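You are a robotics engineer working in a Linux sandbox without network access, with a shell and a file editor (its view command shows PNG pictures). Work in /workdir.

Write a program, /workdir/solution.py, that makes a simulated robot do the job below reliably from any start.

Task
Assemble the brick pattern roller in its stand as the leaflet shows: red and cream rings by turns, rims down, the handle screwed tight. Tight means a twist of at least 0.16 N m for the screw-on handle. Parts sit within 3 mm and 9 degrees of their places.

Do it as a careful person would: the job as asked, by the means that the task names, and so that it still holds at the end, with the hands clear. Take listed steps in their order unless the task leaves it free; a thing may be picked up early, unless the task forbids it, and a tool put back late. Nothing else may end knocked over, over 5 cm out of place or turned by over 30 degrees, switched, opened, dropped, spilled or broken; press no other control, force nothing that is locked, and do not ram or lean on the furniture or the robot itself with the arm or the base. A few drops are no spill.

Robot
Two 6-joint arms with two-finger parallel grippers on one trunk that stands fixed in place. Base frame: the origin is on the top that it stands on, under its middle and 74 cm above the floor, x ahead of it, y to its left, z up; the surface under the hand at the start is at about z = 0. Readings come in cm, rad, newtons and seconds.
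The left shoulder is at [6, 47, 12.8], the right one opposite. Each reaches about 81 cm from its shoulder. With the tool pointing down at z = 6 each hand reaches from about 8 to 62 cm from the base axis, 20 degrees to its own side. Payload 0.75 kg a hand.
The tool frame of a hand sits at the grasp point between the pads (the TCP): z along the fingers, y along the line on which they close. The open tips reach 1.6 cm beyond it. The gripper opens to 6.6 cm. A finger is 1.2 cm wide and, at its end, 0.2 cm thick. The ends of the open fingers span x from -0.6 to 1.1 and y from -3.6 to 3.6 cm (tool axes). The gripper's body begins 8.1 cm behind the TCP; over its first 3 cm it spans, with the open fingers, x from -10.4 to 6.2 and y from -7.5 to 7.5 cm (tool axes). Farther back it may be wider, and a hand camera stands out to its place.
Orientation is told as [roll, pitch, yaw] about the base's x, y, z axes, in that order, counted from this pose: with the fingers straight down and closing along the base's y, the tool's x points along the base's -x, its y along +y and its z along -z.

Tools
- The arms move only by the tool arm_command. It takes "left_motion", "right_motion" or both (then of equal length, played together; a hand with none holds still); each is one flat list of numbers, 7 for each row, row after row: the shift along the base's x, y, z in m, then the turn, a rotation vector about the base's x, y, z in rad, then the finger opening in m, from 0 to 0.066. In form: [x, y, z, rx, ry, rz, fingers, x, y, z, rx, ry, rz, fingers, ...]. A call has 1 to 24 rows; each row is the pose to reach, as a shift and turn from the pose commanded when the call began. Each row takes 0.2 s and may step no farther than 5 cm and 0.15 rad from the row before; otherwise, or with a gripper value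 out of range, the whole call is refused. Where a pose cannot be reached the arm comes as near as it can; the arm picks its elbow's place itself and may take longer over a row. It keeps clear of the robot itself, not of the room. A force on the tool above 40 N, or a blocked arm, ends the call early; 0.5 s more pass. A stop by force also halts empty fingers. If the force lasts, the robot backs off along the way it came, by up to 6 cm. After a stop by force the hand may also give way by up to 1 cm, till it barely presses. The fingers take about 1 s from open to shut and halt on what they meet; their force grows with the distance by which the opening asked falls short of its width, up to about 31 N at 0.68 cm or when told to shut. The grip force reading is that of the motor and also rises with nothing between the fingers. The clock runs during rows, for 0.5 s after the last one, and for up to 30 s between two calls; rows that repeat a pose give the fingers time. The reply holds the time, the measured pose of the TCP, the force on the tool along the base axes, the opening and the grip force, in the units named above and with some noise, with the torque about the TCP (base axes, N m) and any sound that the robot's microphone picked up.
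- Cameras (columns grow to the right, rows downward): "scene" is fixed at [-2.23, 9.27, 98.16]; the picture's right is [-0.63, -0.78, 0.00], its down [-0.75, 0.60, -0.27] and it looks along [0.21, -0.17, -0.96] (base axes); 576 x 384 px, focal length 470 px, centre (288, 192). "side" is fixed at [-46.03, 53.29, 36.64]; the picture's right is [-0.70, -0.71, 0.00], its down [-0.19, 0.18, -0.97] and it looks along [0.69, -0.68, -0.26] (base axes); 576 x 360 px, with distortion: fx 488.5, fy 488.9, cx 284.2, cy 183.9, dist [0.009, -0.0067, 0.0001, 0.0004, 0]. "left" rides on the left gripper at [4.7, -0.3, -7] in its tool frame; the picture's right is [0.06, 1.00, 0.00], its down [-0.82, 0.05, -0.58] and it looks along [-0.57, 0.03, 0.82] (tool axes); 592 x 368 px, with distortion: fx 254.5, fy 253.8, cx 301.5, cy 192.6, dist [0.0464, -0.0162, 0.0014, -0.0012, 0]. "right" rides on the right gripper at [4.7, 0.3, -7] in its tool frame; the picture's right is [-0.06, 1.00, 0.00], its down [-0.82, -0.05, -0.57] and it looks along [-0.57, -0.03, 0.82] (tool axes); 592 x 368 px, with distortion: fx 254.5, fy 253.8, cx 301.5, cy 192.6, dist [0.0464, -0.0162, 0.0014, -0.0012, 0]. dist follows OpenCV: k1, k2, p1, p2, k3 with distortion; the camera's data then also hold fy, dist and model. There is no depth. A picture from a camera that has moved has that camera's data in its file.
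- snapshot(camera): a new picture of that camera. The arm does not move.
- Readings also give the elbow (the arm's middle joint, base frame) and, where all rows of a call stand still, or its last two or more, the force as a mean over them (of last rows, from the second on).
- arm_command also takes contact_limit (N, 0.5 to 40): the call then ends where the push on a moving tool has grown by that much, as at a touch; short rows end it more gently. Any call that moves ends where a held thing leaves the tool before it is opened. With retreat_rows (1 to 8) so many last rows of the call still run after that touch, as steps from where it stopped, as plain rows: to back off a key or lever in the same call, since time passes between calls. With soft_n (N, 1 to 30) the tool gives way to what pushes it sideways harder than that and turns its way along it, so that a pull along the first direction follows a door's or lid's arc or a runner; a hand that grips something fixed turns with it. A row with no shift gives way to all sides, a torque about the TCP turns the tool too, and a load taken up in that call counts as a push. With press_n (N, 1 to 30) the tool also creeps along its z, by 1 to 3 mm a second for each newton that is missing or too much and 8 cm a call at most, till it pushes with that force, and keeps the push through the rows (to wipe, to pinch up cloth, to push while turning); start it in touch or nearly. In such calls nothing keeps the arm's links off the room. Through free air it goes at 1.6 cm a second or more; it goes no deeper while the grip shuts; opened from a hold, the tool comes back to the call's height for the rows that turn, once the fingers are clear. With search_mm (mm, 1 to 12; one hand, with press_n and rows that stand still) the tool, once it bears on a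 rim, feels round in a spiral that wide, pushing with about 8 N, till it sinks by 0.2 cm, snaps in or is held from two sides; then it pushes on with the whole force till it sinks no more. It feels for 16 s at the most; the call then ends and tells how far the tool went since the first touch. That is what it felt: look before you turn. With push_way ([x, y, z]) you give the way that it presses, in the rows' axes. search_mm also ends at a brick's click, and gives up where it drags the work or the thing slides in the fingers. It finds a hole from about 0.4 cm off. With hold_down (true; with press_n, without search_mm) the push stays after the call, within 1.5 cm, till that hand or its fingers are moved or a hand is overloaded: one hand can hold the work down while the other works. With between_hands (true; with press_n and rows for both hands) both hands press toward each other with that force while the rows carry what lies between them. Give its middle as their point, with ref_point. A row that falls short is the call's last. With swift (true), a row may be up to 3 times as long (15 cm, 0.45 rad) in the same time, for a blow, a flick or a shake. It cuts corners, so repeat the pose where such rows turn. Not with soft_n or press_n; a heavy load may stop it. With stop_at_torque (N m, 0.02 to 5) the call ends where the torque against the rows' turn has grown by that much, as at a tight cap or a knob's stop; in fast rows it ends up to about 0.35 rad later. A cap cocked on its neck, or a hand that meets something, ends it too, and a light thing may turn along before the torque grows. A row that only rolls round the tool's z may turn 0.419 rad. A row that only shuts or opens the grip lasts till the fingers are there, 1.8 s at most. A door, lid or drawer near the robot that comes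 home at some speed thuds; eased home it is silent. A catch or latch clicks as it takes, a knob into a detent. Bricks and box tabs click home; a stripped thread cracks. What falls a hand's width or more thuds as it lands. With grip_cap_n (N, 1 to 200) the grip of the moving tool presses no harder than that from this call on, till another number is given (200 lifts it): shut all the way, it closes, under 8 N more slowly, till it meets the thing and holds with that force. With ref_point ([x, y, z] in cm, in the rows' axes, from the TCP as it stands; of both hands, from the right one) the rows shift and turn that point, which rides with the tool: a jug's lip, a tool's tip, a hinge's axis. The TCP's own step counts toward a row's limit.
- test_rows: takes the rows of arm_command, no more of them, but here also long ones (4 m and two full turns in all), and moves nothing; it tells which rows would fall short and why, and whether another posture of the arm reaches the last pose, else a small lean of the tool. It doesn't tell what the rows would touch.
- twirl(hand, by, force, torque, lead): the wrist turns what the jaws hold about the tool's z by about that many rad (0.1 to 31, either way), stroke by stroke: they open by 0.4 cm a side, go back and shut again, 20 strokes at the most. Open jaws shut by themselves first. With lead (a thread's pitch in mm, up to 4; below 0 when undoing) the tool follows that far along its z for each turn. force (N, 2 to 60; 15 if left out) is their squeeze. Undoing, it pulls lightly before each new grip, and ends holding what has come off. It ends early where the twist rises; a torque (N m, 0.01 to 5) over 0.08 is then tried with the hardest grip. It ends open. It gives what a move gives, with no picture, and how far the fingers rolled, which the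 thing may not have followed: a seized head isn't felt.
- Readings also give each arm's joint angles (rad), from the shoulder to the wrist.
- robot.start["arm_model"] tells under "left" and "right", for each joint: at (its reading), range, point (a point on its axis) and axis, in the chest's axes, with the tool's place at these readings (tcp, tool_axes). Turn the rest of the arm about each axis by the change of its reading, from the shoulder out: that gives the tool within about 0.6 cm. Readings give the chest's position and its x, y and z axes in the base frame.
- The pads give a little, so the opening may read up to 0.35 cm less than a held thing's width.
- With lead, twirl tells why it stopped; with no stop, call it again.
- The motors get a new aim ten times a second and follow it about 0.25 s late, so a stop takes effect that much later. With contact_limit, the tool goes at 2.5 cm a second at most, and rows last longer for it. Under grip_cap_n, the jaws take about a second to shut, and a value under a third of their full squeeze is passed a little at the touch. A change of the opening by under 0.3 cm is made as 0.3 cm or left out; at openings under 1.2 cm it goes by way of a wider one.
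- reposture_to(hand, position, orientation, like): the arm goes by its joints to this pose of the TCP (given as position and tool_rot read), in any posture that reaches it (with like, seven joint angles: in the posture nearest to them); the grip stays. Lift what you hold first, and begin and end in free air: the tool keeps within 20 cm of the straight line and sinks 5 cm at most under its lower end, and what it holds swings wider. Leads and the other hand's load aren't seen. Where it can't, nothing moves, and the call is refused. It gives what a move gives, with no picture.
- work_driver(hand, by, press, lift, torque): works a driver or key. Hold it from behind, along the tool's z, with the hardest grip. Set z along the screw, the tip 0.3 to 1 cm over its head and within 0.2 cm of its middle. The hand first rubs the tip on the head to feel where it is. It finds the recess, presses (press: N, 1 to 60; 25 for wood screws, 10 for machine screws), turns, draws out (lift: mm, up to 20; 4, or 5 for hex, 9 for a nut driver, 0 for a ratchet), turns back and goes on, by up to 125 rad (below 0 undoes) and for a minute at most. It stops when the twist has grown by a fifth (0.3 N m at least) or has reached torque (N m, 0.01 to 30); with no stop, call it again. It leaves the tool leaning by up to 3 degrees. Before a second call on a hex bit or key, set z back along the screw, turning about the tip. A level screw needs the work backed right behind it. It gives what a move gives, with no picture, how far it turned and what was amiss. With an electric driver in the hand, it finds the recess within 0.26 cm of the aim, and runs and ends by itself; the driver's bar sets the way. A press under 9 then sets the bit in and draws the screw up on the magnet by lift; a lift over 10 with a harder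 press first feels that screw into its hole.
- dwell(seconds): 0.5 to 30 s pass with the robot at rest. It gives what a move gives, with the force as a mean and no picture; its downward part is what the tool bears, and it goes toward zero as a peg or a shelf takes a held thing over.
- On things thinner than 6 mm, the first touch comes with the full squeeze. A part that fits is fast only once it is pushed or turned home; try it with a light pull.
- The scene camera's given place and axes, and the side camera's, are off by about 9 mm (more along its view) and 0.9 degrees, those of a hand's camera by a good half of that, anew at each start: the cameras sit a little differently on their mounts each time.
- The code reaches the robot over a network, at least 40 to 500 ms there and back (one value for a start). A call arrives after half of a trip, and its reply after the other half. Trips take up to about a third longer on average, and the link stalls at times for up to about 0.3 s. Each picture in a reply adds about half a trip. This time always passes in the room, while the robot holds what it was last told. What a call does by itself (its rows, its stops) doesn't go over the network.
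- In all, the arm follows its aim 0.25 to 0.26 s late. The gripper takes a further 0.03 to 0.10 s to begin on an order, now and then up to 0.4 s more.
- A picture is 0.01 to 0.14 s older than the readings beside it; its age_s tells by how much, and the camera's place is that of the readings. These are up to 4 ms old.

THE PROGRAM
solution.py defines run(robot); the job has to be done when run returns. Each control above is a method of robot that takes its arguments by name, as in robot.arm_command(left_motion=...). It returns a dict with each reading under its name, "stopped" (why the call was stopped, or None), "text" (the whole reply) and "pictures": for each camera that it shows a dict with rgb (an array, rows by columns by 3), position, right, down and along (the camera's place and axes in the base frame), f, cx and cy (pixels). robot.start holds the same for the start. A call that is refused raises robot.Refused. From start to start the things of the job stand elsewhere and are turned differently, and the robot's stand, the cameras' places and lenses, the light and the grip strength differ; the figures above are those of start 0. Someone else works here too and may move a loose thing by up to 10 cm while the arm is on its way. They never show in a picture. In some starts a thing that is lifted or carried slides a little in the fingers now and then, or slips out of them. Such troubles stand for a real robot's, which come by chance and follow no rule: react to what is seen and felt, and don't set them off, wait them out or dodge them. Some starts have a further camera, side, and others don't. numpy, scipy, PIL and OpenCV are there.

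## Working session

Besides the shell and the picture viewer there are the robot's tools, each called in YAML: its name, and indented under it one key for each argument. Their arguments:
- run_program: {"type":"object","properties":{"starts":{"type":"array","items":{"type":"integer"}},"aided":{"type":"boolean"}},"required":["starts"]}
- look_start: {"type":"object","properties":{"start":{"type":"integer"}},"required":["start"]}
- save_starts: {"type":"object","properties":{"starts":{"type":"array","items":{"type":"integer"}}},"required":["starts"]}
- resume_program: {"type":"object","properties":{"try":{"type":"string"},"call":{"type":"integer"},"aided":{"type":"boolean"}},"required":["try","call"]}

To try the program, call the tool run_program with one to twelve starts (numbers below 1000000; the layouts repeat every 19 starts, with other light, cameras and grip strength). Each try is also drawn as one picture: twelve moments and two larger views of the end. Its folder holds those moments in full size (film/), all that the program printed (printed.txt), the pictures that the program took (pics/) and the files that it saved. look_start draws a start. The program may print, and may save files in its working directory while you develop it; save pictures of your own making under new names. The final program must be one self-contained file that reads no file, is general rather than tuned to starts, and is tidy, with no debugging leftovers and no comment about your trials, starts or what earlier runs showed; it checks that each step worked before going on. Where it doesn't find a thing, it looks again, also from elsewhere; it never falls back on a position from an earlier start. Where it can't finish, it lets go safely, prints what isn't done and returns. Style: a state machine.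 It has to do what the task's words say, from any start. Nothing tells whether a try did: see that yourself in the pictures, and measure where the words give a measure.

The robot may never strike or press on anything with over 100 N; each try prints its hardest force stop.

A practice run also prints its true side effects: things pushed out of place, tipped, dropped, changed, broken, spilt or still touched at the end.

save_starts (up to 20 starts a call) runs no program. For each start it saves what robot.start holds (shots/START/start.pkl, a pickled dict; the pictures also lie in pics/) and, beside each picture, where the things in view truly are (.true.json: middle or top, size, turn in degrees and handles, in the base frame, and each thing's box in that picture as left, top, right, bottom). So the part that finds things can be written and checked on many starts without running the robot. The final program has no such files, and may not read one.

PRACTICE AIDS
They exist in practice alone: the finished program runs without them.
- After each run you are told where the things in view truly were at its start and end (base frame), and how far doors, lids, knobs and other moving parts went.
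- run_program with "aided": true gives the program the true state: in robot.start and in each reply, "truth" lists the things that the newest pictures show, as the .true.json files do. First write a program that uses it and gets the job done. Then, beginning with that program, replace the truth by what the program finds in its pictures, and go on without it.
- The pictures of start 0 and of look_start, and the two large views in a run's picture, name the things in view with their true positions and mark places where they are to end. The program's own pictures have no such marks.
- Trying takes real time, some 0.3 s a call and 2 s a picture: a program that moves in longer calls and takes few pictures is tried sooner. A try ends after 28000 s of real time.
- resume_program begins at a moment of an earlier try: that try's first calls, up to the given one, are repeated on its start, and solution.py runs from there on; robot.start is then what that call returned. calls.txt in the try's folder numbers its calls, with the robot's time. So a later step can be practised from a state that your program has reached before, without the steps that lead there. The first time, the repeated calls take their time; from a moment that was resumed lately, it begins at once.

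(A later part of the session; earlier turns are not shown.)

```bash
cd /workdir; cat src/planner.py src/world.py
```

```text
from survey import *

APPROACH = 6.0
LIFT = 4.5

# A way to take a part: the hand, its kind of hold, the part's pose in the tool's frame, and the posture to start from.
Plan = namedtuple("Plan", "cost arm grasp hold posture part")


class Holds:
    """The ways to hold a kind of part: its poses in the tool's frame, and what speaks against each.

    The hand comes from above, turned about the part's axis and leaning about the line on which the fingers
    close (camera side down); it meets the axis at a height on the part, depth cm behind the fingertips. A
    square part is best taken by its flats. For a round one, the height is that of the fingertips' lower corners.
    """

    def __init__(self, width, turns, leans, heights, depth, best_lean, square=True):
        turn, lean, height = combinations(np.arange(turns) * 2 * np.pi / turns, np.radians(leans), heights)
        self.width, self.opening, self.square = width, min(OPEN, width + 2.4), square
        self.costs = np.abs(lean - np.radians(best_lean)) * 3 + 0.3 * np.abs(height - heights[0])
        if square:
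            self.costs += 5 * np.abs(np.sin(2 * turn))
        else:
            height = height + 0.49 * np.abs(np.sin(lean)) + depth * np.cos(lean)
        self.poses = frame(TIP - depth * UP) @ inv(frame(np.outer(height, UP), about_z(turn) @ about_y(-lean) @ DOWNWARD))

    def fits(self, width, hold):
        """Whether the fingers' opening is that of the part in a hold, or turned flat from it."""
        across = np.abs(hold[1, :2]).sum() if self.square else 1
        return self.width - 0.45 < width < self.width * across + 0.25


HOLDS = {kind: Holds(2 * kind.radius, 24, np.arange(-20, 51, 10), [0.15], 0.35, 20, square=False) for kind in WASHERS}
HOLDS[AXLE] = Holds(1.4, 16, np.arange(-90, 91, 5), [8.0, 9.5, 11.0], 0.8, 20)
HOLDS[HANDLE] = Holds(2.2, 4, np.arange(-100, 101, 5), [3.6], 1.3, 10)
SHIFTING_HOLDS = {**HOLDS, AXLE: Holds(2.15, 16, np.r_[-130:-50:10, 60:140:10], [3.2], 0.8, 90)}
TURNING_HOLDS = Holds(2.2, 1, np.arange(-50, 51, 5), [3.8], 1.3, 0)


class Planner:
    """Chooses hands, holds and postures."""

    def __init__(self, world):
        self.world = world

    def along(self, arm, tools, opening, ignore=(), other=PARKED):
        """For tool poses [station, way]: the postures, and the cost of going through each way's stations."""
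        postures, costs = self.world.rate(arm, tools, opening, ignore=ignore, other=[other])
        jumps = np.abs(np.diff(postures, axis=0)).max((0, 2), initial=0)
        return postures, np.where(jumps < 1.5, costs.mean(0) + costs.max(0), np.inf)

    def taking(self, arm, thing, grasp, other=PARKED):
        """Postures and costs for coming up to a part, taking it and lifting it."""
        tools = thing.pose @ inv(grasp.poses)
        stations = np.array([tools @ frame(-APPROACH * UP), tools, raised(tools, LIFT)])
        postures, costs = self.along(arm, stations, grasp.opening, other=other)
        return postures, costs + grasp.costs

    def putting(self, arm, thing, grasp, holds, routes):
        """Postures [station, route, hold] and costs [route, hold] for taking a part along routes [station, route]."""
        tools = routes[:, :, None] @ inv(holds)
        postures, costs = self.along(arm, tools.reshape(len(routes), -1, 4, 4), grasp.opening, (thing,))
        return postures.reshape(*tools.shape[:3], 6), costs.reshape(tools.shape[1:3])

    def transfer(self, thing, grasp, routes=None):
        """The best way to take a part, so that it can go along one of the routes if some are given."""
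        plans = []
        for arm in self.world.arms:
            postures, costs = self.taking(arm, thing, grasp)
            able = np.isfinite(costs)
            if able.any() and routes is not None:
                costs[able] += self.putting(arm, thing, grasp, grasp.poses[able], routes)[1].min(0)
            plans.append(Plan(costs.min(), arm, grasp, grasp.poses[costs.argmin()], postures[0, costs.argmin()], thing))
        return min(plans, key=lambda plan: plan.cost)

    def route(self, arm, routes):
        """The costs of the routes for the part that an arm holds, and the postures [station, route] on them."""
        postures, costs = self.putting(arm, arm.load, arm.grasp, arm.hold[None], routes)
        return costs[:, 0], postures[:, :, 0]

    def passing(self, giver):
        """The best way to pass a ring to the other hand, which takes it from its far side: that hand's plan, and
        the giver's posture."""
        ring, grasp, taker, options = giver.load, giver.grasp, self.world.mate(giver), []
        x, y, z, turn = combinations((24, 30), (-10, 0, 10), (22, 28), np.arange(12) * np.pi / 6)
        poses = frame(np.column_stack([x, y, z]), about(0, np.copysign(QUARTER, taker.chain.shoulder[1])) @ about_z(turn))
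        prices, offers = self.route(giver, poses[None])
        for k in np.argsort(prices)[:24]:
            postures, costs = self.taking(taker, Thing(ring.kind, poses[k] @ OVERTURNED), grasp, offers[0, k])
            best = costs.argmin()
            plan = Plan(prices[k] + costs[best], taker, grasp, grasp.poses[best], postures[0, best], ring)
            options.append((plan, offers[0, k]))
        return min(options, key=lambda option: option[0].cost)

    def spots(self, thing):
        """Routes [station, route] down to the free, level places where a part can be laid down."""
        kind, world = thing.kind, self.world
        region = (10, world.one(LEAFLET).pose[0, 3] - 5, world.middle[1] - 36, world.middle[1] + 42)
        poses = places(region, 4.0, [0], np.arange(12) * np.pi / 6)
        if kind is AXLE or (kind is HANDLE and tilt_of(thing.pose) > 1):
            poses = np.vstack([poses] + [poses @ lying(0) @ upright(0, 0, 0, turn) for turn in np.arange(16) * QUARTER / 4])
        core = carry(poses, np.outer(np.linspace(0, kind.height, 4), UP))
        around = (kind.radius + 1) * np.r_[np.eye(3)[:2], -np.eye(3)[:2]]
        ground = world.ground(core[:, :, None] + around).reshape(len(poses), -1)
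        poses[:, 2, 3] += ground[:, 0] + 0.15
        room = np.min([t.shape.distance(carry(inv(t.pose), core.reshape(-1, 3) + UP)).reshape(len(poses), -1).min(1)
                       for t in world.things if t is not thing and t.kind is not BOARD], 0)
        poses = poses[(np.ptp(ground, axis=1) < 0.1) & (room > kind.radius + 3)]
        return np.array([raised(poses, LIFT + 2), poses])

    def strokes(self, handle):
        """The best way to turn the handle: a plan, the handle's yaw at which a stroke ends, and a stroke's length."""
        grasp, ends, options = TURNING_HOLDS, np.arange(24) * np.pi / 12, []
        for arm, length in itertools.product(self.world.arms, (QUARTER, 2 * QUARTER)):
            stations = [(0, turn) for turn in np.arange(0, length + 0.01, QUARTER / 3)] + [(APPROACH, length)]
            routes = np.array([raised(upright(*handle.pose[:3, 3], ends + turn), height) for height, turn in stations])
            postures, costs = self.putting(arm, handle, grasp, grasp.poses, routes)
            costs += 2 * grasp.costs + np.pi / length
            route, hold = np.unravel_index(costs.argmin(), costs.shape)
            plan = Plan(costs.min(), arm, grasp, grasp.poses[hold], postures[-1, route, hold], handle)
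            options.append((plan, ends[route], length))
        return min(options, key=lambda option: option[0].cost)
from arm import *

MAST = Shape([(ROUND, [(0, 0), (5.5, 0), (5.5, 60), (0, 60)])], 5)
SHOULDER_BASE = Shape([(ROUND, [(0, 0), (11.5, 0), (11.5, 2), (8, 2), (8, 17), (0, 17)])], 5)
WALL_BEHIND_LEAFLET = 20.0
# From midway between the boards: how far it is to the wall on the left and to the shelves on the right, and a
# space that is kept clear in the room's corner.
ROOM_ASIDE = 71.0
CORNER, CORNER_AT = Shape([(ROUND, [(0, 0), (10, 0), (10, 15), (0, 15)])], 5), np.array([29, 60, 0])
PARKED = np.array([0.25, -0.75, 2.0, 0.0, 1.5, 0.25])

# A way for an arm: how much room it lacks (cm, 0 or less), whether it will do, and its postures.
Way = namedtuple("Way", "margin passable postures")


class Thing:
    def __init__(self, kind, pose):
        self.kind, self.pose, self.shape = kind, pose, kind.shape


def peaks(poses, scores, count, distance):
    """The best few poses that lie a distance apart from each other."""
    scores, found = scores.copy(), []
    while len(found) < count and len(scores) and scores.max() > 0.1:
        found.append(poses[scores.argmax()])
        scores[apart(poses, found[-1]) < distance] = 0
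    return found


def places(region, step, heights, yaws):
    """Upright poses all over a region (x from, x to, y from, y to)."""
    return upright(*combinations(np.arange(*region[:2], step), np.arange(*region[2:], step), heights, yaws))


class World:
    """What is known of the things on the table, and how much room they leave for the arms."""

    def __init__(self, arms):
        self.arms, self.things = arms, []

    def all(self, *kinds):
        return [thing for thing in self.things if thing.kind in kinds]

    def one(self, kind):
        return next(iter(self.all(kind)), None)

    @property
    def middle(self):
        """The point midway between the boards; till they are found, a cautious guess."""
        return np.mean([board.pose[:3, 3] for board in self.all(BOARD)] or [(20, -10, 0)], 0)

    def screens(self, but):
        """The shapes and poses of the other things near one, which may hide it."""
        return [(t.shape, t.pose) for t in self.things
                if t is not but and t.kind is not BOARD and apart(t.pose, but.pose) < 14 + t.kind.radius]

    def ground(self, points):
        """Height of the flat surface (table, board or the stand's plate) under points."""
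        height = np.zeros(points.shape[:-1])
        for thing in self.all(BOARD, STAND):
            top = thing.shape.solids[0][3] + 0.02
            local = carry(inv(thing.pose), points.reshape(-1, 3)) * (1, 1, 0) + (0, 0, top / 2)
            height[(thing.shape.distance(local) < 0).reshape(height.shape)] = top
        return height

    def distance(self, points, ignore=()):
        """How far points are from the table, the walls, the robot's fixed parts and the things."""
        flat, middle = points.reshape(-1, 3), self.middle
        result = np.minimum(flat[:, 2], ROOM_ASIDE - np.abs(flat[:, 1] - middle[1]))
        solids = [(t.shape, t.pose) for t in self.things if t not in ignore]
        solids += [(MAST, np.eye(4)), (CORNER, frame(middle + CORNER_AT))]
        solids += [(SHOULDER_BASE, frame(arm.chain.shoulder * (1, 1, 0))) for arm in self.arms]
        for shape, pose in solids:
            local = carry(inv(pose), flat)
            near = np.all((local > shape.low - 7) & (local < shape.high + 7), axis=1)
            result[near] = np.minimum(result[near], shape.distance(local[near]))
        for leaflet in self.all(LEAFLET):
            depth = carry(LEAFLET_ON_TABLE @ inv(leaflet.pose), flat)[:, 0]
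            result = np.minimum(result, WALL_BEHIND_LEAFLET - depth)
        return result.reshape(points.shape[:-1])

    def gaps(self, arm, postures, opening, ignore=(), other=None, floor=0.0):
        """The room round each of an arm's spheres. other: postures of the other arm, if not its present one."""
        middles, radii = arm.spheres(postures, opening)
        room = np.minimum(self.distance(middles, ignore + (arm.load,)), middles[..., 2] - floor)
        elbow = arm.chain.links(postures)[0]
        for share in (0.3, 0.55):
            upper = arm.chain.shoulder + share * (elbow - arm.chain.shoulder)
            room[..., :-4] = np.minimum(room, norm(middles - upper[..., None, :]) - 6)[..., :-4]
        mate = self.mate(arm)
        for posture in [mate.posture] if other is None else other:
            for middle, radius in zip(*mate.spheres(posture, OPEN)):
                if radius > 0.5:
                    room = np.minimum(room, norm(middles - middle) - radius - 1.5)
        return room - radii

    def mate(self, arm):
        return self.arms[1 - self.arms.index(arm)]

    def rate(self, arm, poses, opening, **surroundings):
        """For tool poses: the postures that reach them, and what speaks against them (inf: won't do)."""
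        postures, reach = arm.chain.solve(poses)
        slack, bend = arm.chain.slack(postures - arm.offsets), postures[..., 4]
        able = (slack > 0) & (reach > 0.7)
        cost = np.where(able, ramp(slack, 0.15, 0) + 2 * (ramp(slack, 0.04, 0) + ramp(reach, 3, 0.7) + ramp(bend, 0.6, 0.2))
                        + 0.3 * np.abs(postures[..., 3]) + 0.1 * np.abs(postures[..., 5]), np.inf)
        for posture in arm.shunned:
            cost += ramp(np.abs(postures - posture).max(-1), 0.45, 0.15)
        if able.any():
            gaps = self.gaps(arm, postures[able], opening, **surroundings)
            cost[able] += np.where(gaps.min(-1) > 0, (ramp(gaps, 1.5, 0) ** 2).sum(-1), np.inf)
        return postures, cost

    def viewpoint(self, arm, target, wish, round_by=0.0, **surroundings):
        """A posture in which the arm's camera looks at a point, near to a wish for the hand's lean sideways,
        lean forward, roll (rad) and distance (cm). round_by takes the hand round the point, away from the trunk.
        None if there is no such posture."""
        change = np.array(combinations((-0.5, -0.25, 0, 0.25, 0.5), (-0.4, -0.2, 0, 0.2, 0.4, 0.6),
                                       (-1.0, -0.5, 0, 0.5, 1.0), (-3, 0, 4, 8, 14)))
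        side, lean, roll, distance = change + np.array(wish)[:, None]
        heading = np.arctan2(*(target - arm.chain.shoulder)[1::-1]) - round_by * np.sign(arm.chain.shoulder[1])
        axes = about_z(heading) @ about(0, side) @ about_y(-lean) @ about_z(roll) @ DOWNWARD
        sight = arm.mount[:3, 3] + distance[:, None] * (arm.mount[:3, :3] @ unit((0, -0.22, 1)))
        postures, cost = self.rate(arm, frame(target - (axes @ sight[..., None])[..., 0], axes), OPEN, **surroundings)
        cost += ((change.T / (0.25, 0.25, 0.5, 5)) ** 2).sum(1)
        return postures[cost.argmin()] if np.isfinite(cost.min()) else None

    def way(self, arm, start, goal, floor):
        """The lowest way between two postures that is clear, or else the least cramped one."""
        best = None
        for height in (0, 8, 12, 16, 20, 25, 30, 36):
            ends = []
            for end in (start, goal):
                tool = arm.chain.tool(end)
                ends.append([end] + (arm.line(raised(tool, height - tool[2, 3]), end) if height > tool[2, 3] + 1 else []))
            path = np.vstack([ends[0], np.linspace(ends[0][-1], ends[1][-1], 30), ends[1][::-1]])
            room, slack = self.room(arm, path, floor), arm.chain.slack(path - arm.offsets)
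            margin = (room - np.minimum(2.5, np.minimum(room[0], room[-1]) - 0.2)).min()
            margin = min(margin, 30 * (slack.min() - min(0, slack[0], slack[-1]) + 0.02), 0)
            if best is None or margin > best.margin + 0.05:
                best = Way(margin, margin == 0 or room.min() > -0.3, ends[0][1:] + ends[1][::-1])
            if margin == 0:
                break
        log('travel', arm.side, 'height', height, 'margin %.2f' % best.margin, best.passable, goal)  # DEV
        return best

    def travel(self, arm, goal, floor=0.0):
        """Take the arm, with what it holds, to a posture: directly or, if that is cramped, by way of its parking place."""
        legs = [self.way(arm, arm.posture, goal, floor)]
        if legs[0].margin < -0.5:
            detour = [self.way(arm, arm.posture, PARKED, floor), self.way(arm, PARKED, goal, floor)]
            legs = detour if min(leg.margin for leg in detour) > legs[0].margin + 0.5 else legs
        done = all(leg.passable for leg in legs)
        for leg in legs:
            done = done and arm.follow(leg.postures)
            arm.leads = LEADS.copy()
        arm.shunned += [goal] * (not done)
        return done

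    def room(self, arm, postures, floor):
        """The room round each sphere of an arm and of its load."""
        room = self.gaps(arm, postures, arm.width, floor=floor)
        if arm.load is None:
            return room
        kind = arm.load.kind
        core = np.outer(np.linspace(0, kind.height, 8), UP)
        return np.hstack([room, self.distance(carry(arm.chain.tool(postures) @ arm.hold, core), (arm.load,)) - kind.radius])
```

```bash
cd /workdir; cat src/arm.py src/kinds.py src/head.py
```

```text
from kinds import *
from kinematics import *

OPEN = 6.6
TIP = np.array([0.5, 0.0, 1.6])                              # middle of the fingertips in the tool's frame
# How far each joint's aim has to lead it (rad) against friction and weight, going backward and forward.
LEADS = np.array([(-2.5, 2.5), (-24, -3.0), (-17, -0.5), (-2.0, 6.3), (-4.0, 4.5), (-3.0, 5.0)]) * 1e-3


def burden(posture):
    """The factor on each joint's lead: the shoulder bears more the farther it leans out."""
    return np.array([1, max(0.4, 1 + posture[1]), 1, 1, 1, 1])


class Link:
    """The robot and its newest readings."""

    def __init__(self, robot):
        self.robot, self.readings = robot, robot.start

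    def call(self, control, **arguments):
        """Make a move. False if it was refused or cut short."""
        try:
            self.readings = getattr(self.robot, control)(**arguments)
        except self.robot.Refused:
            log('REFUSED', control, _tb.format_exc().split('Refused: ')[-1][:300], str(arguments)[:400])  # DEV
            return False
        return self.readings["stopped"] is None and "out of reach" not in self.readings["text"]

    def picture(self, camera):
        data = self.robot.snapshot(camera=camera)
        self.shot = data  # DEV
        return Picture(data["pictures"][camera], 120.0 if camera == "scene" else 28.0)


class Fingers:
    """The two fingers at one opening, in the tool's frame."""

    spacing = 0.2
    EDGES = [((1.125, 1.526, -3.1), (0.486, 0.22, 0), 16), ((0.486, 0, 0), (-0.486, 0, 0), 8),
             ((-0.486, 0, 0), (-2.136, 0.457, -4.6), 16)]
    BULK = [(0.49, 0, 0), (0.49, 0.22, 0), (-0.49, 0, 0), (-0.49, 0.22, 0), (1.13, 1.55, -3.1), (-2.14, 0.46, -4.6),
            (1.4, 3.2, -5.2), (1.4, 2.3, -5.2), (-3.0, 0.7, -7.0), (-0.7, 4.0, -7.0)]

    def __init__(self, opening):
        self.sides = [lambda p, s=s: (np.array(p) + (0, opening / 2, 0)) * (1, s, 1) + TIP for s in (1, -1)]
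        self.pattern = Pattern(*[line_rows(*[side(p) for p in (a, b)[::way]], 0, 0.15, BLACK, count)
                                 for side, way in zip(self.sides, (1, -1)) for a, b, count in self.EDGES])

    def outline(self, _eye):
        rows = self.pattern.rows
        return rows[:, :3], rows[:, 3:6], np.ones(len(rows))

    def hulls(self):
        return [side(self.BULK) for side in self.sides]


def hand_spheres(opening):
    """Spheres (x, y, z, radius) round the gripper and its camera, in the tool's frame."""
    half = opening / 2
    finger = [(0.2, half + 0.12, 1.25, 0.2), (0.8, half + 0.12, 1.25, 0.2), (0.4, half + 0.3, 0.4, 0.8),
              (0.2, half + 0.7, -1.3, 1.5), (0.0, half + 1.2, -3.8, 2.3), (0.0, half + 1.4, -6.5, 2.5)]
    body = [(0, y, -10, 3.0) for y in (-5.3, -2, 2, 5.3)] + [(4.6, 0, -9.2, 3.3), (-5, 0, -11, 3.2), (-8.2, 0, -11, 3.5),
                                                           (0, 0, -14.5, 4.2), (0, 0, -20, 4.2)]
    return np.array(finger + [(x, -y, z, r) for x, y, z, r in finger] + body)


class Arm:
    """One arm with its camera. Postures and poses are true ones: the readings plus the calibrated offsets."""

    def __init__(self, link, side):
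        self.link, self.side, start = link, side, link.readings
        self.chain = Chain(start["arm_model"][side], np.array(start["chest position"]))
        axes = Rotation.from_euler("xyz", start[side + "_tool_rot"]).as_matrix() @ DOWNWARD
        self.mount = inv(frame(start[side + "_position"], axes)) @ Picture(start["pictures"][side]).pose
        self.offsets, self.opening, self.load, self.grasp, self.hold = np.zeros(6), OPEN, None, None, None
        self.aim, self.astray, self.leads, self.ways = self.reading, False, LEADS.copy(), np.zeros(6, int)
        self.shunned = []

    @property
    def reading(self):
        return np.array(self.link.readings[self.side + "_joint angles"])[JOINTS]

    @property
    def posture(self):
        return self.reading + self.offsets

    @property
    def tool(self):
        return self.chain.tool(self.posture)

    @property
    def width(self):
        return self.link.readings[self.side + "_gripper_width"]

    @property
    def holding(self):
        """Whether the shut fingers are still as wide as the part that they took."""
        return self.width > self.grasp.width - 0.7

    @property
    def twist(self):
        """The torque on the tool about its own axis (N m)."""
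        return float(self.chain.tool(self.reading)[:3, 2] @ self.link.readings[self.side + "_moment"])

    def spheres(self, postures, opening):
        """Middles and radii of spheres round the hand and, the last four, round the arm, in the base frame."""
        elbow, wrist, tool = self.chain.links(postures)
        hand = hand_spheres(opening)
        limb = np.stack([wrist + share * (elbow - wrist) for share in (0.2, 0.4, 0.7)] + [self.chain.crook(postures)], -2)
        return np.concatenate([carry(tool, hand[:, :3]), limb], -2), np.r_[hand[:, 3], np.full(4, 4.0)]

    def picture(self, hide_fingers=True):
        picture = self.link.picture(self.side)
        picture.pose = self.tool @ self.mount
        for hull in Fingers(self.width).hulls() if hide_fingers else ():
            picture.block(carry(self.tool, hull), 3)
        return picture

    def follow(self, postures, stride=3.0, free=True, **options):
        """Go through the postures, at most stride cm a row, leading each joint by its lag. False if stopped.

        After a free move, what is left of the error goes into the leads for the next moves.
        """
        aims, here, passed = [self.aim], self.posture, self.posture
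        for goal in postures:
            moving = np.abs(goal - passed) > 0.002
            self.ways, passed = np.where(moving, goal > passed, self.ways), np.where(moving, goal, passed)
            for posture in np.linspace(here, goal, self.strides(here, goal, stride) + 1)[1:]:
                aim = posture - self.offsets + self.leads[range(6), self.ways] * burden(posture)
                aims += list(np.linspace(aims[-1], aim, self.strides(aims[-1], aim, 4.0) + 1)[1:])
            here = goal
        for first in range(1, len(aims), 24):
            if not self.send(aims[first:first + 24], **options):
                return False
        log('    miss', self.side, np.round(1000 * (self.posture - here)), 'lead', np.round(1000 * self.leads[range(6), self.ways]))  # DEV
        free = free and len(aims) > 1
        if free and self.astray:
            self.aim, self.astray = self.aim + self.posture - here, False
        elif free:
            self.leads[range(6), self.ways] += 0.7 * (here - self.posture) / burden(here)
            self.leads = np.clip(self.leads, LEADS - 0.018, LEADS + 0.018)
        return True

    def strides(self, start, goal, stride):
        """How many rows it takes between two postures, with at most stride cm or stride / 30 rad a row."""
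        line = self.chain.tool(np.linspace(start, goal, 9))
        steps = step_between(line[:-1], line[1:])
        return int(8 * max(norm(steps[:, :3]).max(), 30 * norm(steps[:, 3:]).max()) / stride) + 1

    def rows(self, aims):
        origin, poses = self.chain.tool(self.aim), self.chain.tool(np.array(aims))
        rows = np.column_stack([(poses[:, :3, 3] - origin[:3, 3]) / 100, rotvec(poses[:, :3, :3] @ origin[:3, :3].T),
                                np.full(len(poses), self.opening / 100)])
        return {self.side + "_motion": rows.ravel().tolist()}

    def send(self, aims, **options):
        done = self.link.call("arm_command", **self.rows(aims), **options)
        return self.arrive(aims[-1], done)

    def arrive(self, aim, done):
        """Keep track of the robot's aim. After a stop it is only roughly known, till a free move shows it."""
        self.aim, self.astray = (aim, self.astray) if done else (self.reading + LEADS.mean(1) * burden(self.reading), True)
        return done

    def find_waist_limit(self):
        """Ask how far the waist may turn toward the trunk before the robot counts it as meeting itself."""
        turns = np.linspace(1.15, 1.61, 24)
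        text = self.link.robot.test_rows(**self.rows([np.r_[turn, self.aim[1:]] for turn in turns]))["text"]
        short = re.search(r"fall short: row (\d+)", text)
        self.chain.limits[0, 1] = (turns[max(0, int(short.group(1)) - 2)] if short else turns[-1]) - 0.02
        log('waist limit', self.chain.limits[0, 1], text[:200])  # DEV

    def swing(self, posture):
        """Have the robot take the arm to a posture by a way of its own, after which its aim is known."""
        aim = posture - self.offsets + LEADS.mean(1) * burden(posture)
        pose = self.chain.tool(aim)
        done = self.link.call("reposture_to", hand=self.side, position=pose[:3, 3].tolist(),
                              orientation=Rotation.from_matrix(pose[:3, :3] @ DOWNWARD).as_euler("xyz").tolist(),
                              like=np.insert(aim, 2, 0).tolist())
        self.astray &= not done
        return self.arrive(aim, done)

    def line(self, goal, start=None):
        """Postures along the straight line to a pose of the tool."""
        postures = [self.posture if start is None else start]
        pose = self.chain.tool(postures[0])
        step = step_between(pose, goal)
        count = int(max(norm(step[:3]) / 1.5, norm(step[3:]) / 0.1)) + 1
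        for k in range(count):
            postures.append(self.chain.posture(nudge(pose, step * (k + 1) / count), postures[-1]))
        return postures[1:]

    def slide(self, goal, **options):
        return self.follow(self.line(goal), **options)

    def settle(self, goal, tolerance, start=None):
        """Bring the tool to a pose, within a tolerance (cm) if it can. Each correction takes a run-up in all
        joints, so that none sticks: from a start pose, or else from above. False if stopped."""
        done = self.slide(goal)
        posture = self.chain.posture(goal, self.posture)
        run_up = self.chain.posture(raised(goal, 1.0) if start is None else start, posture) - posture
        run_up = posture + np.copysign(np.maximum(np.abs(run_up), 0.012), run_up)
        for _ in range(3):
            miss = step_between(goal, self.tool)
            log('  settle', _, miss)  # DEV
            if not done or (norm(miss[:3]) < tolerance and norm(miss[3:]) < tolerance / 8):
                break
            done = self.follow([run_up]) and self.follow([posture, posture])
        else: log('  settle end', step_between(goal, self.tool))  # DEV
        return done

    def back_off(self, distance):
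        return self.slide(self.tool @ frame(-distance * UP))

    def square_up(self):
        """A square part on which the fingers have closed down to its width lies flat between them."""
        if self.grasp.square and self.width < self.grasp.width + 0.02:
            self.hold = self.hold @ upright(0, 0, 0, wrap(np.arctan2(self.hold[1, 1], self.hold[1, 0]), QUARTER))

    def grip(self, opening):
        """Open or shut the fingers and wait until they are at rest."""
        self.opening = opening
        for waited in range(4):
            before = self.width
            self.send([self.aim])
            if abs(self.width - opening) < 0.1 or (waited and abs(self.width - before) < 0.04):
                break
from vision import *


class Kind:
    """What a sort of thing looks like. Its frame has z along its axis, from its foot; sizes are in cm."""

    def __init__(self, name, height, radius, shape, *pattern):
        self.name, self.height, self.radius, self.shape, self.pattern = name, height, radius, shape, Pattern(*pattern)

    def merit(self, support, pictures, pose, others):
        """How well edges and colours bear out a fit (0 to 2). The handle's ferrule mirrors what is round it and
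        hardly shows, which is allowed for."""
        return 1.5 * support + 0.5 * self.pattern.score(pictures, pose[None], 0.35, others)[0] + 0.1 * (self is HANDLE)


def washer(name, colour, side):
    """A flat round part with a square hole, from the profile of its side."""
    radius, height = side[-1]
    hole = [(1.2, height), (0.835, height, 0.7), (0.73, height - 0.13, 0.7), (0.73, 0.14), (0.835, 0, 0)]
    shape = Shape([(ROUND, [(0, 0)] + side + [(0, height)]), (SQUARE, hole)], bore=0.8)
    return Kind(name, height, max(side)[0], shape,
                loop_rows(radius - height / 2, height / 2, 0.57 * height, 0.6, colour, 12),
                loop_rows(0.9, height, 0, 0.5, colour, 4, -1))


RIM_DOWN = [(2.37, 0), (2.37, 0.12, 0), (2.25, 0.12, 0), (2.25, 1.1)]
RED_RING = washer("red ring", RED, RIM_DOWN)
CREAM_RING = washer("cream ring", CREAM, RIM_DOWN)
DISC = washer("end disc", BLACK, [(2.41, 0), (2.41, 0.9)])
WASHERS = (RED_RING, CREAM_RING, DISC)
RIM_UP = washer("ring", RED, [(2.25, 0), (2.25, 0.98, 0), (2.37, 0.98, 0), (2.37, 1.1)]).shape
OVERTURNED = frame(RED_RING.height * UP, DOWNWARD)

SOCKET_FLOOR, SOCKET_TOP, HOLDER_FLOOR, BOARD_TOP = 1.8, 5.0, 1.0, 0.8
COLLAR_TOP, SHAFT_TOP, STUD_FOOT = 5.5, 13.5, 13.75

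STAND = Kind("stand", SOCKET_TOP, 9.2, Shape([(SQUARE, [
    (0, 0), (6.44, 0, 0), (6.44, 1.2), (2.11, 1.2, 0), (2.11, SOCKET_TOP), (1.14, SOCKET_TOP),
    (1.1, SOCKET_TOP - 0.015, 0)])], 0.25),
    plate_rows(5.95, 5.95, 0.55, 0.6, 2.0, GREEN, 6))
AXLE = Kind("axle", 14.6, 1.5, Shape([
    (SQUARE, [(0, 0), (1.05, 0), (1.05, 5.0, 0)]),
    (ROUND, [(0, 5.0), (1.5, 5.0), (1.5, COLLAR_TOP), (0, COLLAR_TOP)]),
    (SQUARE, [(0, COLLAR_TOP), (0.7, COLLAR_TOP, 0), (0.7, SHAFT_TOP), (0.48, STUD_FOOT), (0, STUD_FOOT)]),
    (ROUND, [(0, STUD_FOOT), (0.38, STUD_FOOT, 0), (0.38, 14.6), (0, 14.6)])]),
    rod_rows(0.0, 5.0, 1.15, WOOD, 5), loop_rows(0.4, 0.6, 0.8, 0.8, WOOD, 4), rod_rows(5.5, 13.6, 0.8, STEEL, 4))
HANDLE = Kind("handle", 5.5, 1.45, Shape([
    (ROUND, [(0, 0), (1.35, 0), (1.35, 1.05), (0, 1.05)]),
    (SQUARE, [(0, 1.05), (1.06, 1.05), (1.06, 5.38), (0, 5.38)])]),
    rod_rows(1.2, 5.5, 1.15, WOOD, 3), rod_rows(0.0, 1.0, 1.3, STEEL, 1), loop_rows(0.4, 5.0, 0.8, 0.8, WOOD, 4))
BOARD = Kind("board", BOARD_TOP, 16.1, Shape([(SQUARE, [(0, 0), (9.5, 0, 0.3), (9.5, BOARD_TOP), (0, BOARD_TOP)])],
                                             0.4, 26 / 19),
             plate_rows(12.6, 9.1, 0.4, 0.45, 2.5, WOOD, 8))
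HOLDER = Kind("holder", 3.8, 3.3, Shape([(SQUARE, [(0, BOARD_TOP), (2.29, BOARD_TOP), (2.29, 3.8), (0, 3.8)])], 0.3),
              rod_rows(BOARD_TOP, 3.8, 2.5, WOOD, 2))
HOLDER_ON_BOARD = frame((6, -4, 0))
LEAFLET = Kind("leaflet", 0.0, 26.0, Shape([(SQUARE, [(0, -0.6), (15.2, -0.6, 0), (15.2, 0), (0, 0)])], 0.5, 21 / 15.2),
               plate_rows(21, 15.2, 0, 0, 0.7, WHITE, 10))
LEAFLET_ON_TABLE = frame((7.6, 0, 13.3), axes_from((-0.866, 0, 0.5), (0, -1, 0)))
"""Assembles the brick pattern roller in its stand: axle, end disc, red and cream rings by turns, end disc, handle.

The arms and their cameras are first calibrated on the boards and the stand, and the loose parts are found by
fitting their edges in the pictures. Each part is then looked at again, taken, measured in the fingers, lined up
over the work by both hands' cameras, lowered, and seen to be in its place before the next one is begun. The
handle is turned stroke by stroke until the wrist feels it tight. The class Job, at the end, is the state machine.

Lengths are in cm and angles in rad; a pose is a 4 x 4 matrix in the base frame unless said otherwise.
"""
```

```bash
cd /workdir; cat stunt.py; cat devtail.py; cat ck.py; cat t28.py; cat l.sh; cat s.py
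```

```text
# practice only: drop parts in mid-carry
START=int(_os.getcwd().split('start')[-1]); _did=set(); _rng=np.random.default_rng(START)
_drops={0,9,*[int(k) for k in _rng.choice(np.arange(1,9),3,replace=False)]}
def stunts(job,state):
    if state=='carry' and job.done in _drops and job.done not in _did:
        _did.add(job.done); arm=job.arm
        costs,postures=job.planner.route(arm,job.routes()); goal=postures[0,costs.argmin()]
        way=job.world.way(arm,arm.posture,goal,0.0); P=[arm.posture]+list(way.postures)
        P=np.vstack([np.linspace(a,b,10) for a,b in zip(P,P[1:])]); d=np.r_[0,np.cumsum(np.abs(np.diff(P,axis=0)).max(1))]
        k=np.searchsorted(d,_rng.uniform(0.02,0.95)*d[-1]); job.park(job.world.mate(arm)); arm.follow(P[1:k+1])
        log('STUNT drop',job.part.kind.name,(arm.tool@arm.hold)[:3,3])
        arm.grip(OPEN); arm.grip(0)

# ---------------------------------------------------------------- development tail
import pickle as _pk, time as _time, traceback as _tb, os as _os, io as _io
np.set_printoptions(precision=3, suppress=True, linewidth=220, legacy='1.25')
_log = open('log.txt', 'w'); _job = [None]; _t0 = _time.time(); _n = [0]; _calls = [0]
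def log(*a):
    j = _job[0]
    print('%.0f' % (j.link.readings['t'] if j else 0), *[str(x).replace('array', '').replace('\n', '') for x in a], file=_log, flush=True)
def dump(name, obj): _pk.dump(obj, open(name + '.pkl', 'wb'))
def compare(job, things=None):
    for t in things or job.world.things:
        key = {'red ring': 'red pattern', 'cream ring': 'cream pattern', 'axle': 'roller axle'}.get(t.kind.name, t.kind.name)
        c = carry(t.pose, [(0, 0, t.kind.height / 2)])[0]
        m = [x for x in job.link.shot.get('truth') or [] if key in x['name']] + ([] if things else [x for x in job.link.robot.start.get('truth') or [] if key in x['name']])
        if m:
            x = min(m, key=lambda x: norm(x['centre'] - c))
            log('  truth', t.kind.name, np.round(x['centre'], 2), 'err', np.round(c - x['centre'], 2), 'yaw %.1f err %.1f' % (x['yaw'], np.degrees(wrap(yaw_of(t.pose) - np.radians(x['yaw']), QUARTER))), 'tilt %.1f/%s' % (np.degrees(tilt_of(t.pose)), x['tilt']))
_last = [None]
def null_merit(job):
    kind, (seat, clear), w, out = STEPS[job.done], job.seat(), job.roller, []
    for h in np.arange(0, clear + 0.3, 0.2):
        p, s, _ = fit([_last[0]], kind.shape, seat @ upright(0, 0, h, 0), (0.04, 0.04, 0.15, 0.025, 0.025, 0.1), [(w.shape, w.pose)], (4, 3, 2, 2))
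        out.append(1.5 * s + 0.5 * kind.pattern.score([_last[0]], p[None], 0.35, [(w.shape, w.pose)])[0])
    log('null', kind.name, '%.2f %.2f' % (out[0], max(out)), 0.2 * int(np.argmax(out)))
def truths(job, *keys):
    T = (job.link.shot if keys else job.link.readings).get('truth') or []
    if T: log('  T', [(x['centre'], x['yaw'], x['tilt']) for x in T if any(k in x['name'] for k in keys or ('handle', 'roller stand', 'roller axle'))])
def show(tag, picture, *items):
    im = cv2.resize(((picture.rgb / 255) ** 0.75 * 255).astype(np.uint8), None, fx=2, fy=2, interpolation=cv2.INTER_CUBIC)
    for shape, pose, *others in items:
        picture.drawn = np.zeros((0, 2)); edge_terms(picture, shape, pose, 2, others[0] if others else ())
        for u, v in picture.drawn: cv2.circle(im, (int(2 * u + 1), int(2 * v + 1)), 1, (0, 255, 255), -1)
    if tag == 'sight': dump('s%03d' % (_n[0] + 1), dict(rgb=picture.rgb, pose=picture.pose, free=np.packbits(picture.free), f=picture.focal[0], fy=picture.focal[1], cx=picture.centre[0], cy=picture.centre[1], dist=picture.distortion, PIC=1, items=[(i[0].pieces, i[1]) for i in items]))
    _n[0] += 1; cv2.imwrite('o%03d_%s.jpg' % (_n[0], tag.replace(' ', '_')), im[..., ::-1]); log('  pic', _n[0], tag)
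_G = globals()
class _P(_pk.Pickler):
    def persistent_id(self, o):
        if isinstance(o, Link): return 'LINK'
        if isinstance(o, Kind) or (isinstance(o, type) and _G.get(o.__name__) is o and o.__module__ == Job.__module__):
            return next(k for k, v in _G.items() if v is o)
class _U(_pk.Unpickler):
    def persistent_load(self, k): return self.link if k == 'LINK' else _G[k]
def stunt(job, state):
    if _os.path.exists('/workdir/stunt.py'):
        if 'stunts' not in _G: exec(open('/workdir/stunt.py').read(), _G)
        return stunts(job, state) or state
    return state
def checkpoint(job, state):
    log('STATE', state, 'call', _calls[0], 'done', job.done)
    with open('ck%03d.pkl' % _calls[0], 'wb') as f: _P(f).dump((job, state, _calls[0], {k: v for k, v in job.link.readings.items() if k != 'pictures'}))
class _Counted:
    def __init__(s, robot): s._r = robot
    def __getattr__(s, k):
        v = getattr(s._r, k)
        if k in ('start', 'Refused'): return v
        def f(**a):
            _calls[0] += 1
            return v(**a)
        return f
_init = Job.__init__
def _init2(self, robot):
    _job[0] = None; _init(self, robot); _job[0] = self
Job.__init__ = _init2
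_run = run
def run(robot):
    robot = _Counted(robot)
    try:
        if robot.start.get('t', 9) > 1:
            path, *rest = open('/workdir/resume.txt').read().split()
            u = _U(open('/workdir/runs/' + path, 'rb')); u.link = Link(robot)
            job, state, _calls[0], u.link.readings = u.load(); _job[0] = job
            if _os.path.exists('/workdir/patch.py'): exec(open('/workdir/patch.py').read(), _G, dict(job=job, robot=robot))
            if rest != ['none']: job.run(rest[0] if rest else state)
        else: _run(robot)
    except Exception: print('CRASH', _tb.format_exc()[-500:]); log(_tb.format_exc().replace('\n', ' | '))
    finally: log('real time %.0f cpu %.0f mem %d' % (_time.time() - _t0, _time.process_time(), __import__('resource').getrusage(0).ru_maxrss // 1024))
_call = Link.call
def _call2(self, control, **k):
    r = _call(self, control, **k)
    extra = [l for l in self.readings['text'].split('\n') if l.strip() and not l.startswith(('t:', 'head pan', 'left_', 'right_', 'chest', 'left joints allow', 'right joints allow', 'hardest press', 'stops '))]
    if extra: log('  TEXT', control, ' / '.join(extra)[:600])
    return r
Link.call = _call2
_raw = []; _send = Arm.send
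def _send2(self, aims, **k):
    q0, a0 = self.reading, self.aim; r = _send(self, aims, **k)
    _raw.append((self.side, a0, q0, np.array(aims), self.reading, self.load is not None, r, self.link.readings[self.side + '_wrist_force'], self.link.readings[self.side + '_moment'])); dump('raw', _raw)
    return r
Arm.send = _send2
"""load checkpoints offline"""
import os,sys,glob,json,re,numpy as np,importlib.util
from PIL import Image
os.makedirs('/tmp/ck',exist_ok=True); os.chdir('/tmp/ck')
sys.path.insert(0,'/workdir')
import solution as S
from solution import *
def load(run,n):
    u=S._U(open(f'/workdir/runs/{run}/ck{n:03d}.pkl','rb')); link=Link.__new__(Link); u.link=link
    job,state,calls,link.readings=u.load(); link.shot={}; S._job[0]=job
    return job,state
def snaps(run):
    calls=[int(l.split()[0]) for l in open(f'/workdir/runs/{run}/calls.txt') if 'snapshot' in l]
    pics=[p for p in sorted(glob.glob(f'/workdir/runs/{run}/pics/*.json'),key=lambda p:int(os.path.basename(p).split('_')[0])) if not os.path.basename(p).startswith('000') and 'true' not in p]
    assert len(calls)==len(pics),(len(calls),len(pics))
    return list(zip(calls,pics))
def read(f):
    j=json.load(open(f)); j['rgb']=np.array(Image.open(f[:-4]+'png'))[...,:3]; return j
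def states(run):
    return [(m.group(1),int(m.group(2)),int(m.group(3))) for m in re.finditer(r'STATE (\w+) call (\d+) done (\d+)',open(f'/workdir/runs/{run}/log.txt').read())]
def set_tool(arm,tool):
    q=arm.chain.posture(tool,arm.posture)-arm.offsets
    arm.link.readings[arm.side+'_joint angles']=list(np.insert(q,2,0))
def feed(job,f): job.link.picture=lambda camera: Picture(read(f))
out=[]
S.log=lambda *a: out.append(' '.join(str(x) for x in a))
S.show=lambda *a: None
from ck import *
import pickle
n=[n for s,n,d in states('051_start5026') if s=='choose' and d==6][0]
run='050_start5026'; S_=snaps(run)
def mount0(side):
    st=read(f'/workdir/runs/{run}/pics/000_{side}.json'); return st
for first in (281,320,359,399):
    job,_=load('051_start5026',n); w=job.world
    st=pickle.load(open('/workdir/runs/051_start5026/survey.pkl','rb'))['start']
    class L: readings=st
    fresh={s:Arm(L,s) for s in ('left','right')}
    w.things=[t for t in w.things if t.kind in (BOARD,STAND,LEAFLET,HOLDER) or t is job.roller]
    pics=[]
    for c,f in S_:
        if first<c<first+38 and 'scene' not in f:
            arm=job.arms['right' in f]; p=Picture(read(f))
            q=arm.chain.solve(p.pose@inv(fresh[arm.side].mount))[0]
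            tool=arm.chain.tool(q+arm.offsets); p.pose=tool@arm.mount
            for hull in Fingers(6.6).hulls(): p.block(carry(tool,hull),3)
            pics.append(p)
    out.clear()
    missing=job.survey.parts(pics,STEPS[6:],WORK_AREA)
    print(first,len(pics),[m.name for m in missing]); print('\n'.join(o for o in out if 'red' in o))
    for t in w.all(RED_RING):
        print('  plan',job.planner.transfer(t,HOLDS[RED_RING],job.routes()).cost,job.planner.transfer(t,HOLDS[RED_RING]).cost, t.pose[:3,2:].T.round(2))
    scene=Picture(read(dict(S_)[first]),120); scene.pose=job.scene_pose
    G=job.survey.guesses([scene],RED_RING,2,WHOLE_TABLE); print('  guesses',[g[:3,3].round(1) for g in G])
    for g in G[:1]: print('  views',[w.viewpoint(job.arms[0],g[:3,3],(0,0,r,26),floor=LOOKING_FLOOR) for r in (-.5,.5)])
#!/bin/bash
# l.sh RUN from to [exclude-regex] [width]
awk -v a=$2 -v b=$3 '$1>=a && $1<=b' /workdir/runs/$1/log.txt | grep -v -E "head pan.*\]$" | grep -v -E "${4:-   miss |settle|travel|  pic }" | sed 's/  */ /g' | cut -c1-${5:-170} | head -${6:-60}
"""summary of runs: python s.py 029 030 ..."""
import sys, glob, re
for n in sys.argv[1:]:
    for d in sorted(glob.glob('/workdir/runs/%s_*' % n)):
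        L = open(d + '/log.txt').read().split('\n')
        print('==', d.split('/')[-1], L[-2][:60])
        out = [l for l in L if re.search('TROUBLE|REFUSED|TEXT|Traceback', l) and not re.search(r'torque grew|head pan.*\]$', l)]
        for l in out[:12]: print('  ', l.replace('hand out of reach, approached as far as the arm can', 'OOR').replace('TROUBLE ', '').replace('TEXT arm_command ', '')[:130] if 'Traceback' not in l else l[-500:])
        if out[12:]: print('   ...', len(out), out[-1][-300:])
        st = [l for l in L if ' stroke ' in l]
        if st: print('  ', st[-1][:62], len(st))
        ck = [l.split() for l in L if re.match(r'\d+ check ', l)]
        lk = [float(re.search(r'(\d\.\d\d) \d\.\d\d \[', l).group(1)) for l in L if re.match(r'\d+ look ', l)]
        ih = [float(l.split()[3]) for l in L if re.match(r'\d+ in hand', l)]
        cm = [float(re.search(r'(\d\.\d\d) \d\.\d\d \[', l).group(1)) for l in L if re.match(r'\d+ check ', l)]
        sg = [tuple(map(float, l.split()[2:4])) for l in L if re.match(r'\d+   sight', l)]
        print('   low: look', sorted(lk)[:3], 'hand', sorted(ih)[:3], 'check', sorted(cm)[:3], 'work', sorted(s[0] for s in sg)[:3], 'borne', sorted(s[1] for s in sg)[:3])
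```

```bash
cd /workdir; cp -r src src_055; mv stunt.py stunt_drops_off.py; python s.py 055 | cut -c1-170
```

```text
== 055_start6000 2157 real time 1561 cpu 283 mem 327
   124   heard: thud
   140 the axle slipped out of the fingers -> check
   152 the axle is not to be seen on the work -> look_round
   442   heard: thud
   453 the red ring slipped out of the fingers -> check
   463 the red ring is not to be seen on the work -> look_round
   702 the red ring did not go on -> carry
   782   heard: thud
   798 the cream ring slipped out of the fingers -> check
   809 the cream ring is not to be seen on the work -> look_round
   1007   stopped in row 1 (left hand): the held thing left the tool; the commanded pose is now the measured one
   1011 the fingers missed the cream ring -> look_round
   ... 33 2144 TROUBLE the cream ring lay rim up -> turn_over
   low: look [0.71, 1.23, 1.25] hand [0.26, 0.28, 0.4] check [0.45, 0.47, 0.47] work [0.66, 0.68, 0.69] borne [0.43, 0.44, 0.68]
== 055_start6001 2740 real time 2126 cpu 710 mem 516
   132   heard: thud
   149 the axle slipped out of the fingers -> check
   164 the axle is not to be seen on the work -> look_round
   346 no axle is within sight and reach -> look_round
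   539 no axle is within sight and reach -> look_round
   795 no axle is within sight and reach -> look_round
   1020 no axle is within sight and reach -> look_round
   1107 no axle is within sight and reach -> look_round
   1342 no axle is within sight and reach -> look_round
   1620 no axle is within sight and reach -> look_round
   1873 no axle is within sight and reach -> look_round
   2151 no axle is within sight and reach -> look_round
   ... 18 2723 TROUBLE the way to the stand is blocked -> find_stand
   low: look [1.25, 1.29, 1.29] hand [0.35, 0.67, 0.77] check [0.38, 0.43] work [] borne []
== 055_start6002 2722 real time 1986 cpu 388 mem 419
   123   heard: thud
   135 the axle slipped out of the fingers -> check
   147 the axle is not to be seen on the work -> look_round
   299 the axle did not go on -> carry
   324 the axle did not go on -> carry
   461   heard: thud
   472 the red ring slipped out of the fingers -> check
   482 the red ring is not to be seen on the work -> look_round
   746 the red ring slipped out of the fingers -> check
   751 the red ring is not to be seen on the work -> look_round
   865 the red ring lay rim up -> turn_over
   978 the cream ring slipped out of the fingers -> check
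   ... 31 2722 TROUBLE no handle is within sight and reach -> look_round
   low: look [1.12, 1.14, 1.19] hand [0.19, 0.19, 0.22] check [0.34, 0.38, 0.43] work [0.0, 0.0, 0.0] borne [0.59, 0.62, 0.62]
== 055_start6003 2123 real time 1618 cpu 229 mem 246
   135 the axle slipped out of the fingers -> check
   141 the axle is not to be seen on the work -> look_round
   278   stopped in row 2 (left hand): the force on the tool passed its limit at 40 N (the readings are from after the stop); the com
   279 the fingers did not get round the axle -> choose
   293 the axle is not as it was seen -> look_round
   401 the axle lay awkwardly -> set_down
   603 the red ring slipped out of the fingers -> check
   607 the red ring is not to be seen on the work -> look_round
   711 the red ring lay rim up -> turn_over
   846 the cream ring slipped out of the fingers -> check
   856 the cream ring is not to be seen on the work -> look_round
   1064 the cream ring lay rim up -> turn_over
   ... 18 1554 TROUBLE the handle is not to be seen on the work -> look_round
   2107 stroke 0.16 turns 5.64 True twist 0.360 rise 0.313 [ 0.06 137
   low: look [0.23, 0.48, 1.06] hand [0.22, 0.22, 0.28] check [0.34, 0.37, 0.42] work [0.0, 0.0, 0.55] borne [0.54, 0.54, 0.56]
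== 055_start6004 2191 real time 1525 cpu 174 mem 248
   150 the axle slipped out of the fingers -> check
   151 the axle is not to be seen on the work -> look_round
   344 the axle did not go on -> carry
   398 the axle did not go on -> carry
   543   heard: thud
   557 the red ring slipped out of the fingers -> check
   569 the red ring is not to be seen on the work -> look_round
   951 the red ring slipped out of the fingers -> check
   963 the red ring is not to be seen on the work -> look_round
   1249   heard: thud
   1264 the end disc slipped out of the fingers -> check
   1276 the end disc is not to be seen on the work -> look_round
   ... 16 2176   TEXT arm_command right hand out of reach, approached as far as the arm can: row 1 (row 1: the arm can't take that pose from this posture; short by 0.0 cm
   2174 stroke 0.01 turns 5.63 True twist 0.367 rise 0.337 [-0.05 140
   low: look [1.18, 1.18, 1.19] hand [0.18, 0.2, 0.21] check [0.47, 0.47, 0.51] work [0.0, 0.0, 0.0] borne [0.56, 0.56, 0.61]
== 055_start6005 2015 real time 1573 cpu 216 mem 310
   110 the axle lay awkwardly -> set_down
   180   heard: thud, thud
   194 the axle slipped out of the fingers -> check
   207 the axle is not to be seen on the work -> look_round
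   378 the axle did not go on -> carry
   505 the red ring slipped out of the fingers -> check
   515 the red ring is not to be seen on the work -> look_round
   761   heard: thud
   772 the cream ring slipped out of the fingers -> check
   782 the cream ring is not to be seen on the work -> look_round
   1082 the end disc slipped out of the fingers -> check
   1087 the end disc is not to be seen on the work -> look_round
   ... 17 1573 TROUBLE the handle did not take the thread -> carry
   2000 stroke 0.32 turns 5.67 True twist 0.356 rise 0.320 [-0.10 140
   low: look [0.98, 1.05, 1.11] hand [0.15, 0.16, 0.34] check [0.22, 0.36, 0.39] work [0.0, 0.0, 0.0] borne [0.49, 0.49, 0.52]
== 055_start6006 1780 real time 1420 cpu 195 mem 245
   118 the axle slipped out of the fingers -> check
   131 the axle is not to be seen on the work -> look_round
   375   heard: thud
   388 the red ring slipped out of the fingers -> check
   399 the red ring is not to be seen on the work -> look_round
   662 the cream ring slipped out of the fingers -> check
   669 the cream ring is not to be seen on the work -> look_round
   760 the cream ring is not as it was seen -> look_round
   953 the red ring slipped out of the fingers -> check
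   960 the red ring is not to be seen on the work -> look_round
   1229   heard: thud
   1242 the handle slipped out of the fingers -> check
   ... 13 1253 TROUBLE the handle is not to be seen on the work -> look_round
   1766 stroke 1.17 turns 5.67 True twist 0.350 rise 0.305 [ 0.19 143
   low: look [0.26, 1.23, 1.25] hand [0.24, 0.3, 0.32] check [0.4, 0.49, 0.51] work [0.0, 0.0, 0.67] borne [0.64, 0.65, 0.66]
== 055_start6007 117 real time 222 cpu 39 mem 237
   114   stopped in row 6 (right hand): the held thing left the tool; the commanded pose is now the measured one
   117 the axle slipped out of the fingers -> check
   ~~~~~^^ |   File "solution.py", line 1433, in run |     state = getattr(self, state)() |   File "solution.py", line 1871, in check |     offset = self.look_for_mounted
   low: look [1.26, 1.26] hand [0.73] check [] work [] borne []
== 055_start6008 4948 real time 3491 cpu 1128 mem 632
   133 the axle slipped out of the fingers -> check
   137 the axle is not to be seen on the work -> look_round
   344 the axle is not to be seen on the work -> look_round
   553 the axle is not to be seen on the work -> look_round
   793 the axle is not to be seen on the work -> look_round
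   1035 the axle is not to be seen on the work -> look_round
   1295 the axle is not to be seen on the work -> look_round
   1562 the axle is not to be seen on the work -> look_round
   1866 the axle is not to be seen on the work -> look_round
   2262 the axle is not to be seen on the work -> look_round
   2738 the axle is not to be seen on the work -> look_round
   3078 the axle is not to be seen on the work -> look_round
   ... 17 4939 TROUBLE the axle is not to be seen on the work -> look_round
   low: look [1.39, 1.47] hand [0.24, 0.79] check [0.22, 0.27, 0.27] work [] borne []
== 055_start6009 1771 real time 1331 cpu 166 mem 246
   148 the axle slipped out of the fingers -> check
   161 the axle is not to be seen on the work -> look_round
   443   heard: thud
   455 the red ring slipped out of the fingers -> check
   465 the red ring is not to be seen on the work -> look_round
   681 the cream ring slipped out of the fingers -> check
   690 the cream ring is stuck on its way -> pick
   947 the cream ring slipped out of the fingers -> check
   957 the cream ring is not to be seen on the work -> look_round
   1217 the handle slipped out of the fingers -> check
   1235 the handle is not to be seen on the work -> look_round
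   1755 stroke 0.69 turns 5.66 True twist 0.360 rise 0.319 [-0.03 139
   low: look [1.19, 1.2, 1.21] hand [0.2, 0.23, 0.42] check [0.32, 0.34, 0.36] work [0.2, 0.25, 0.59] borne [0.49, 0.55, 0.56]
```

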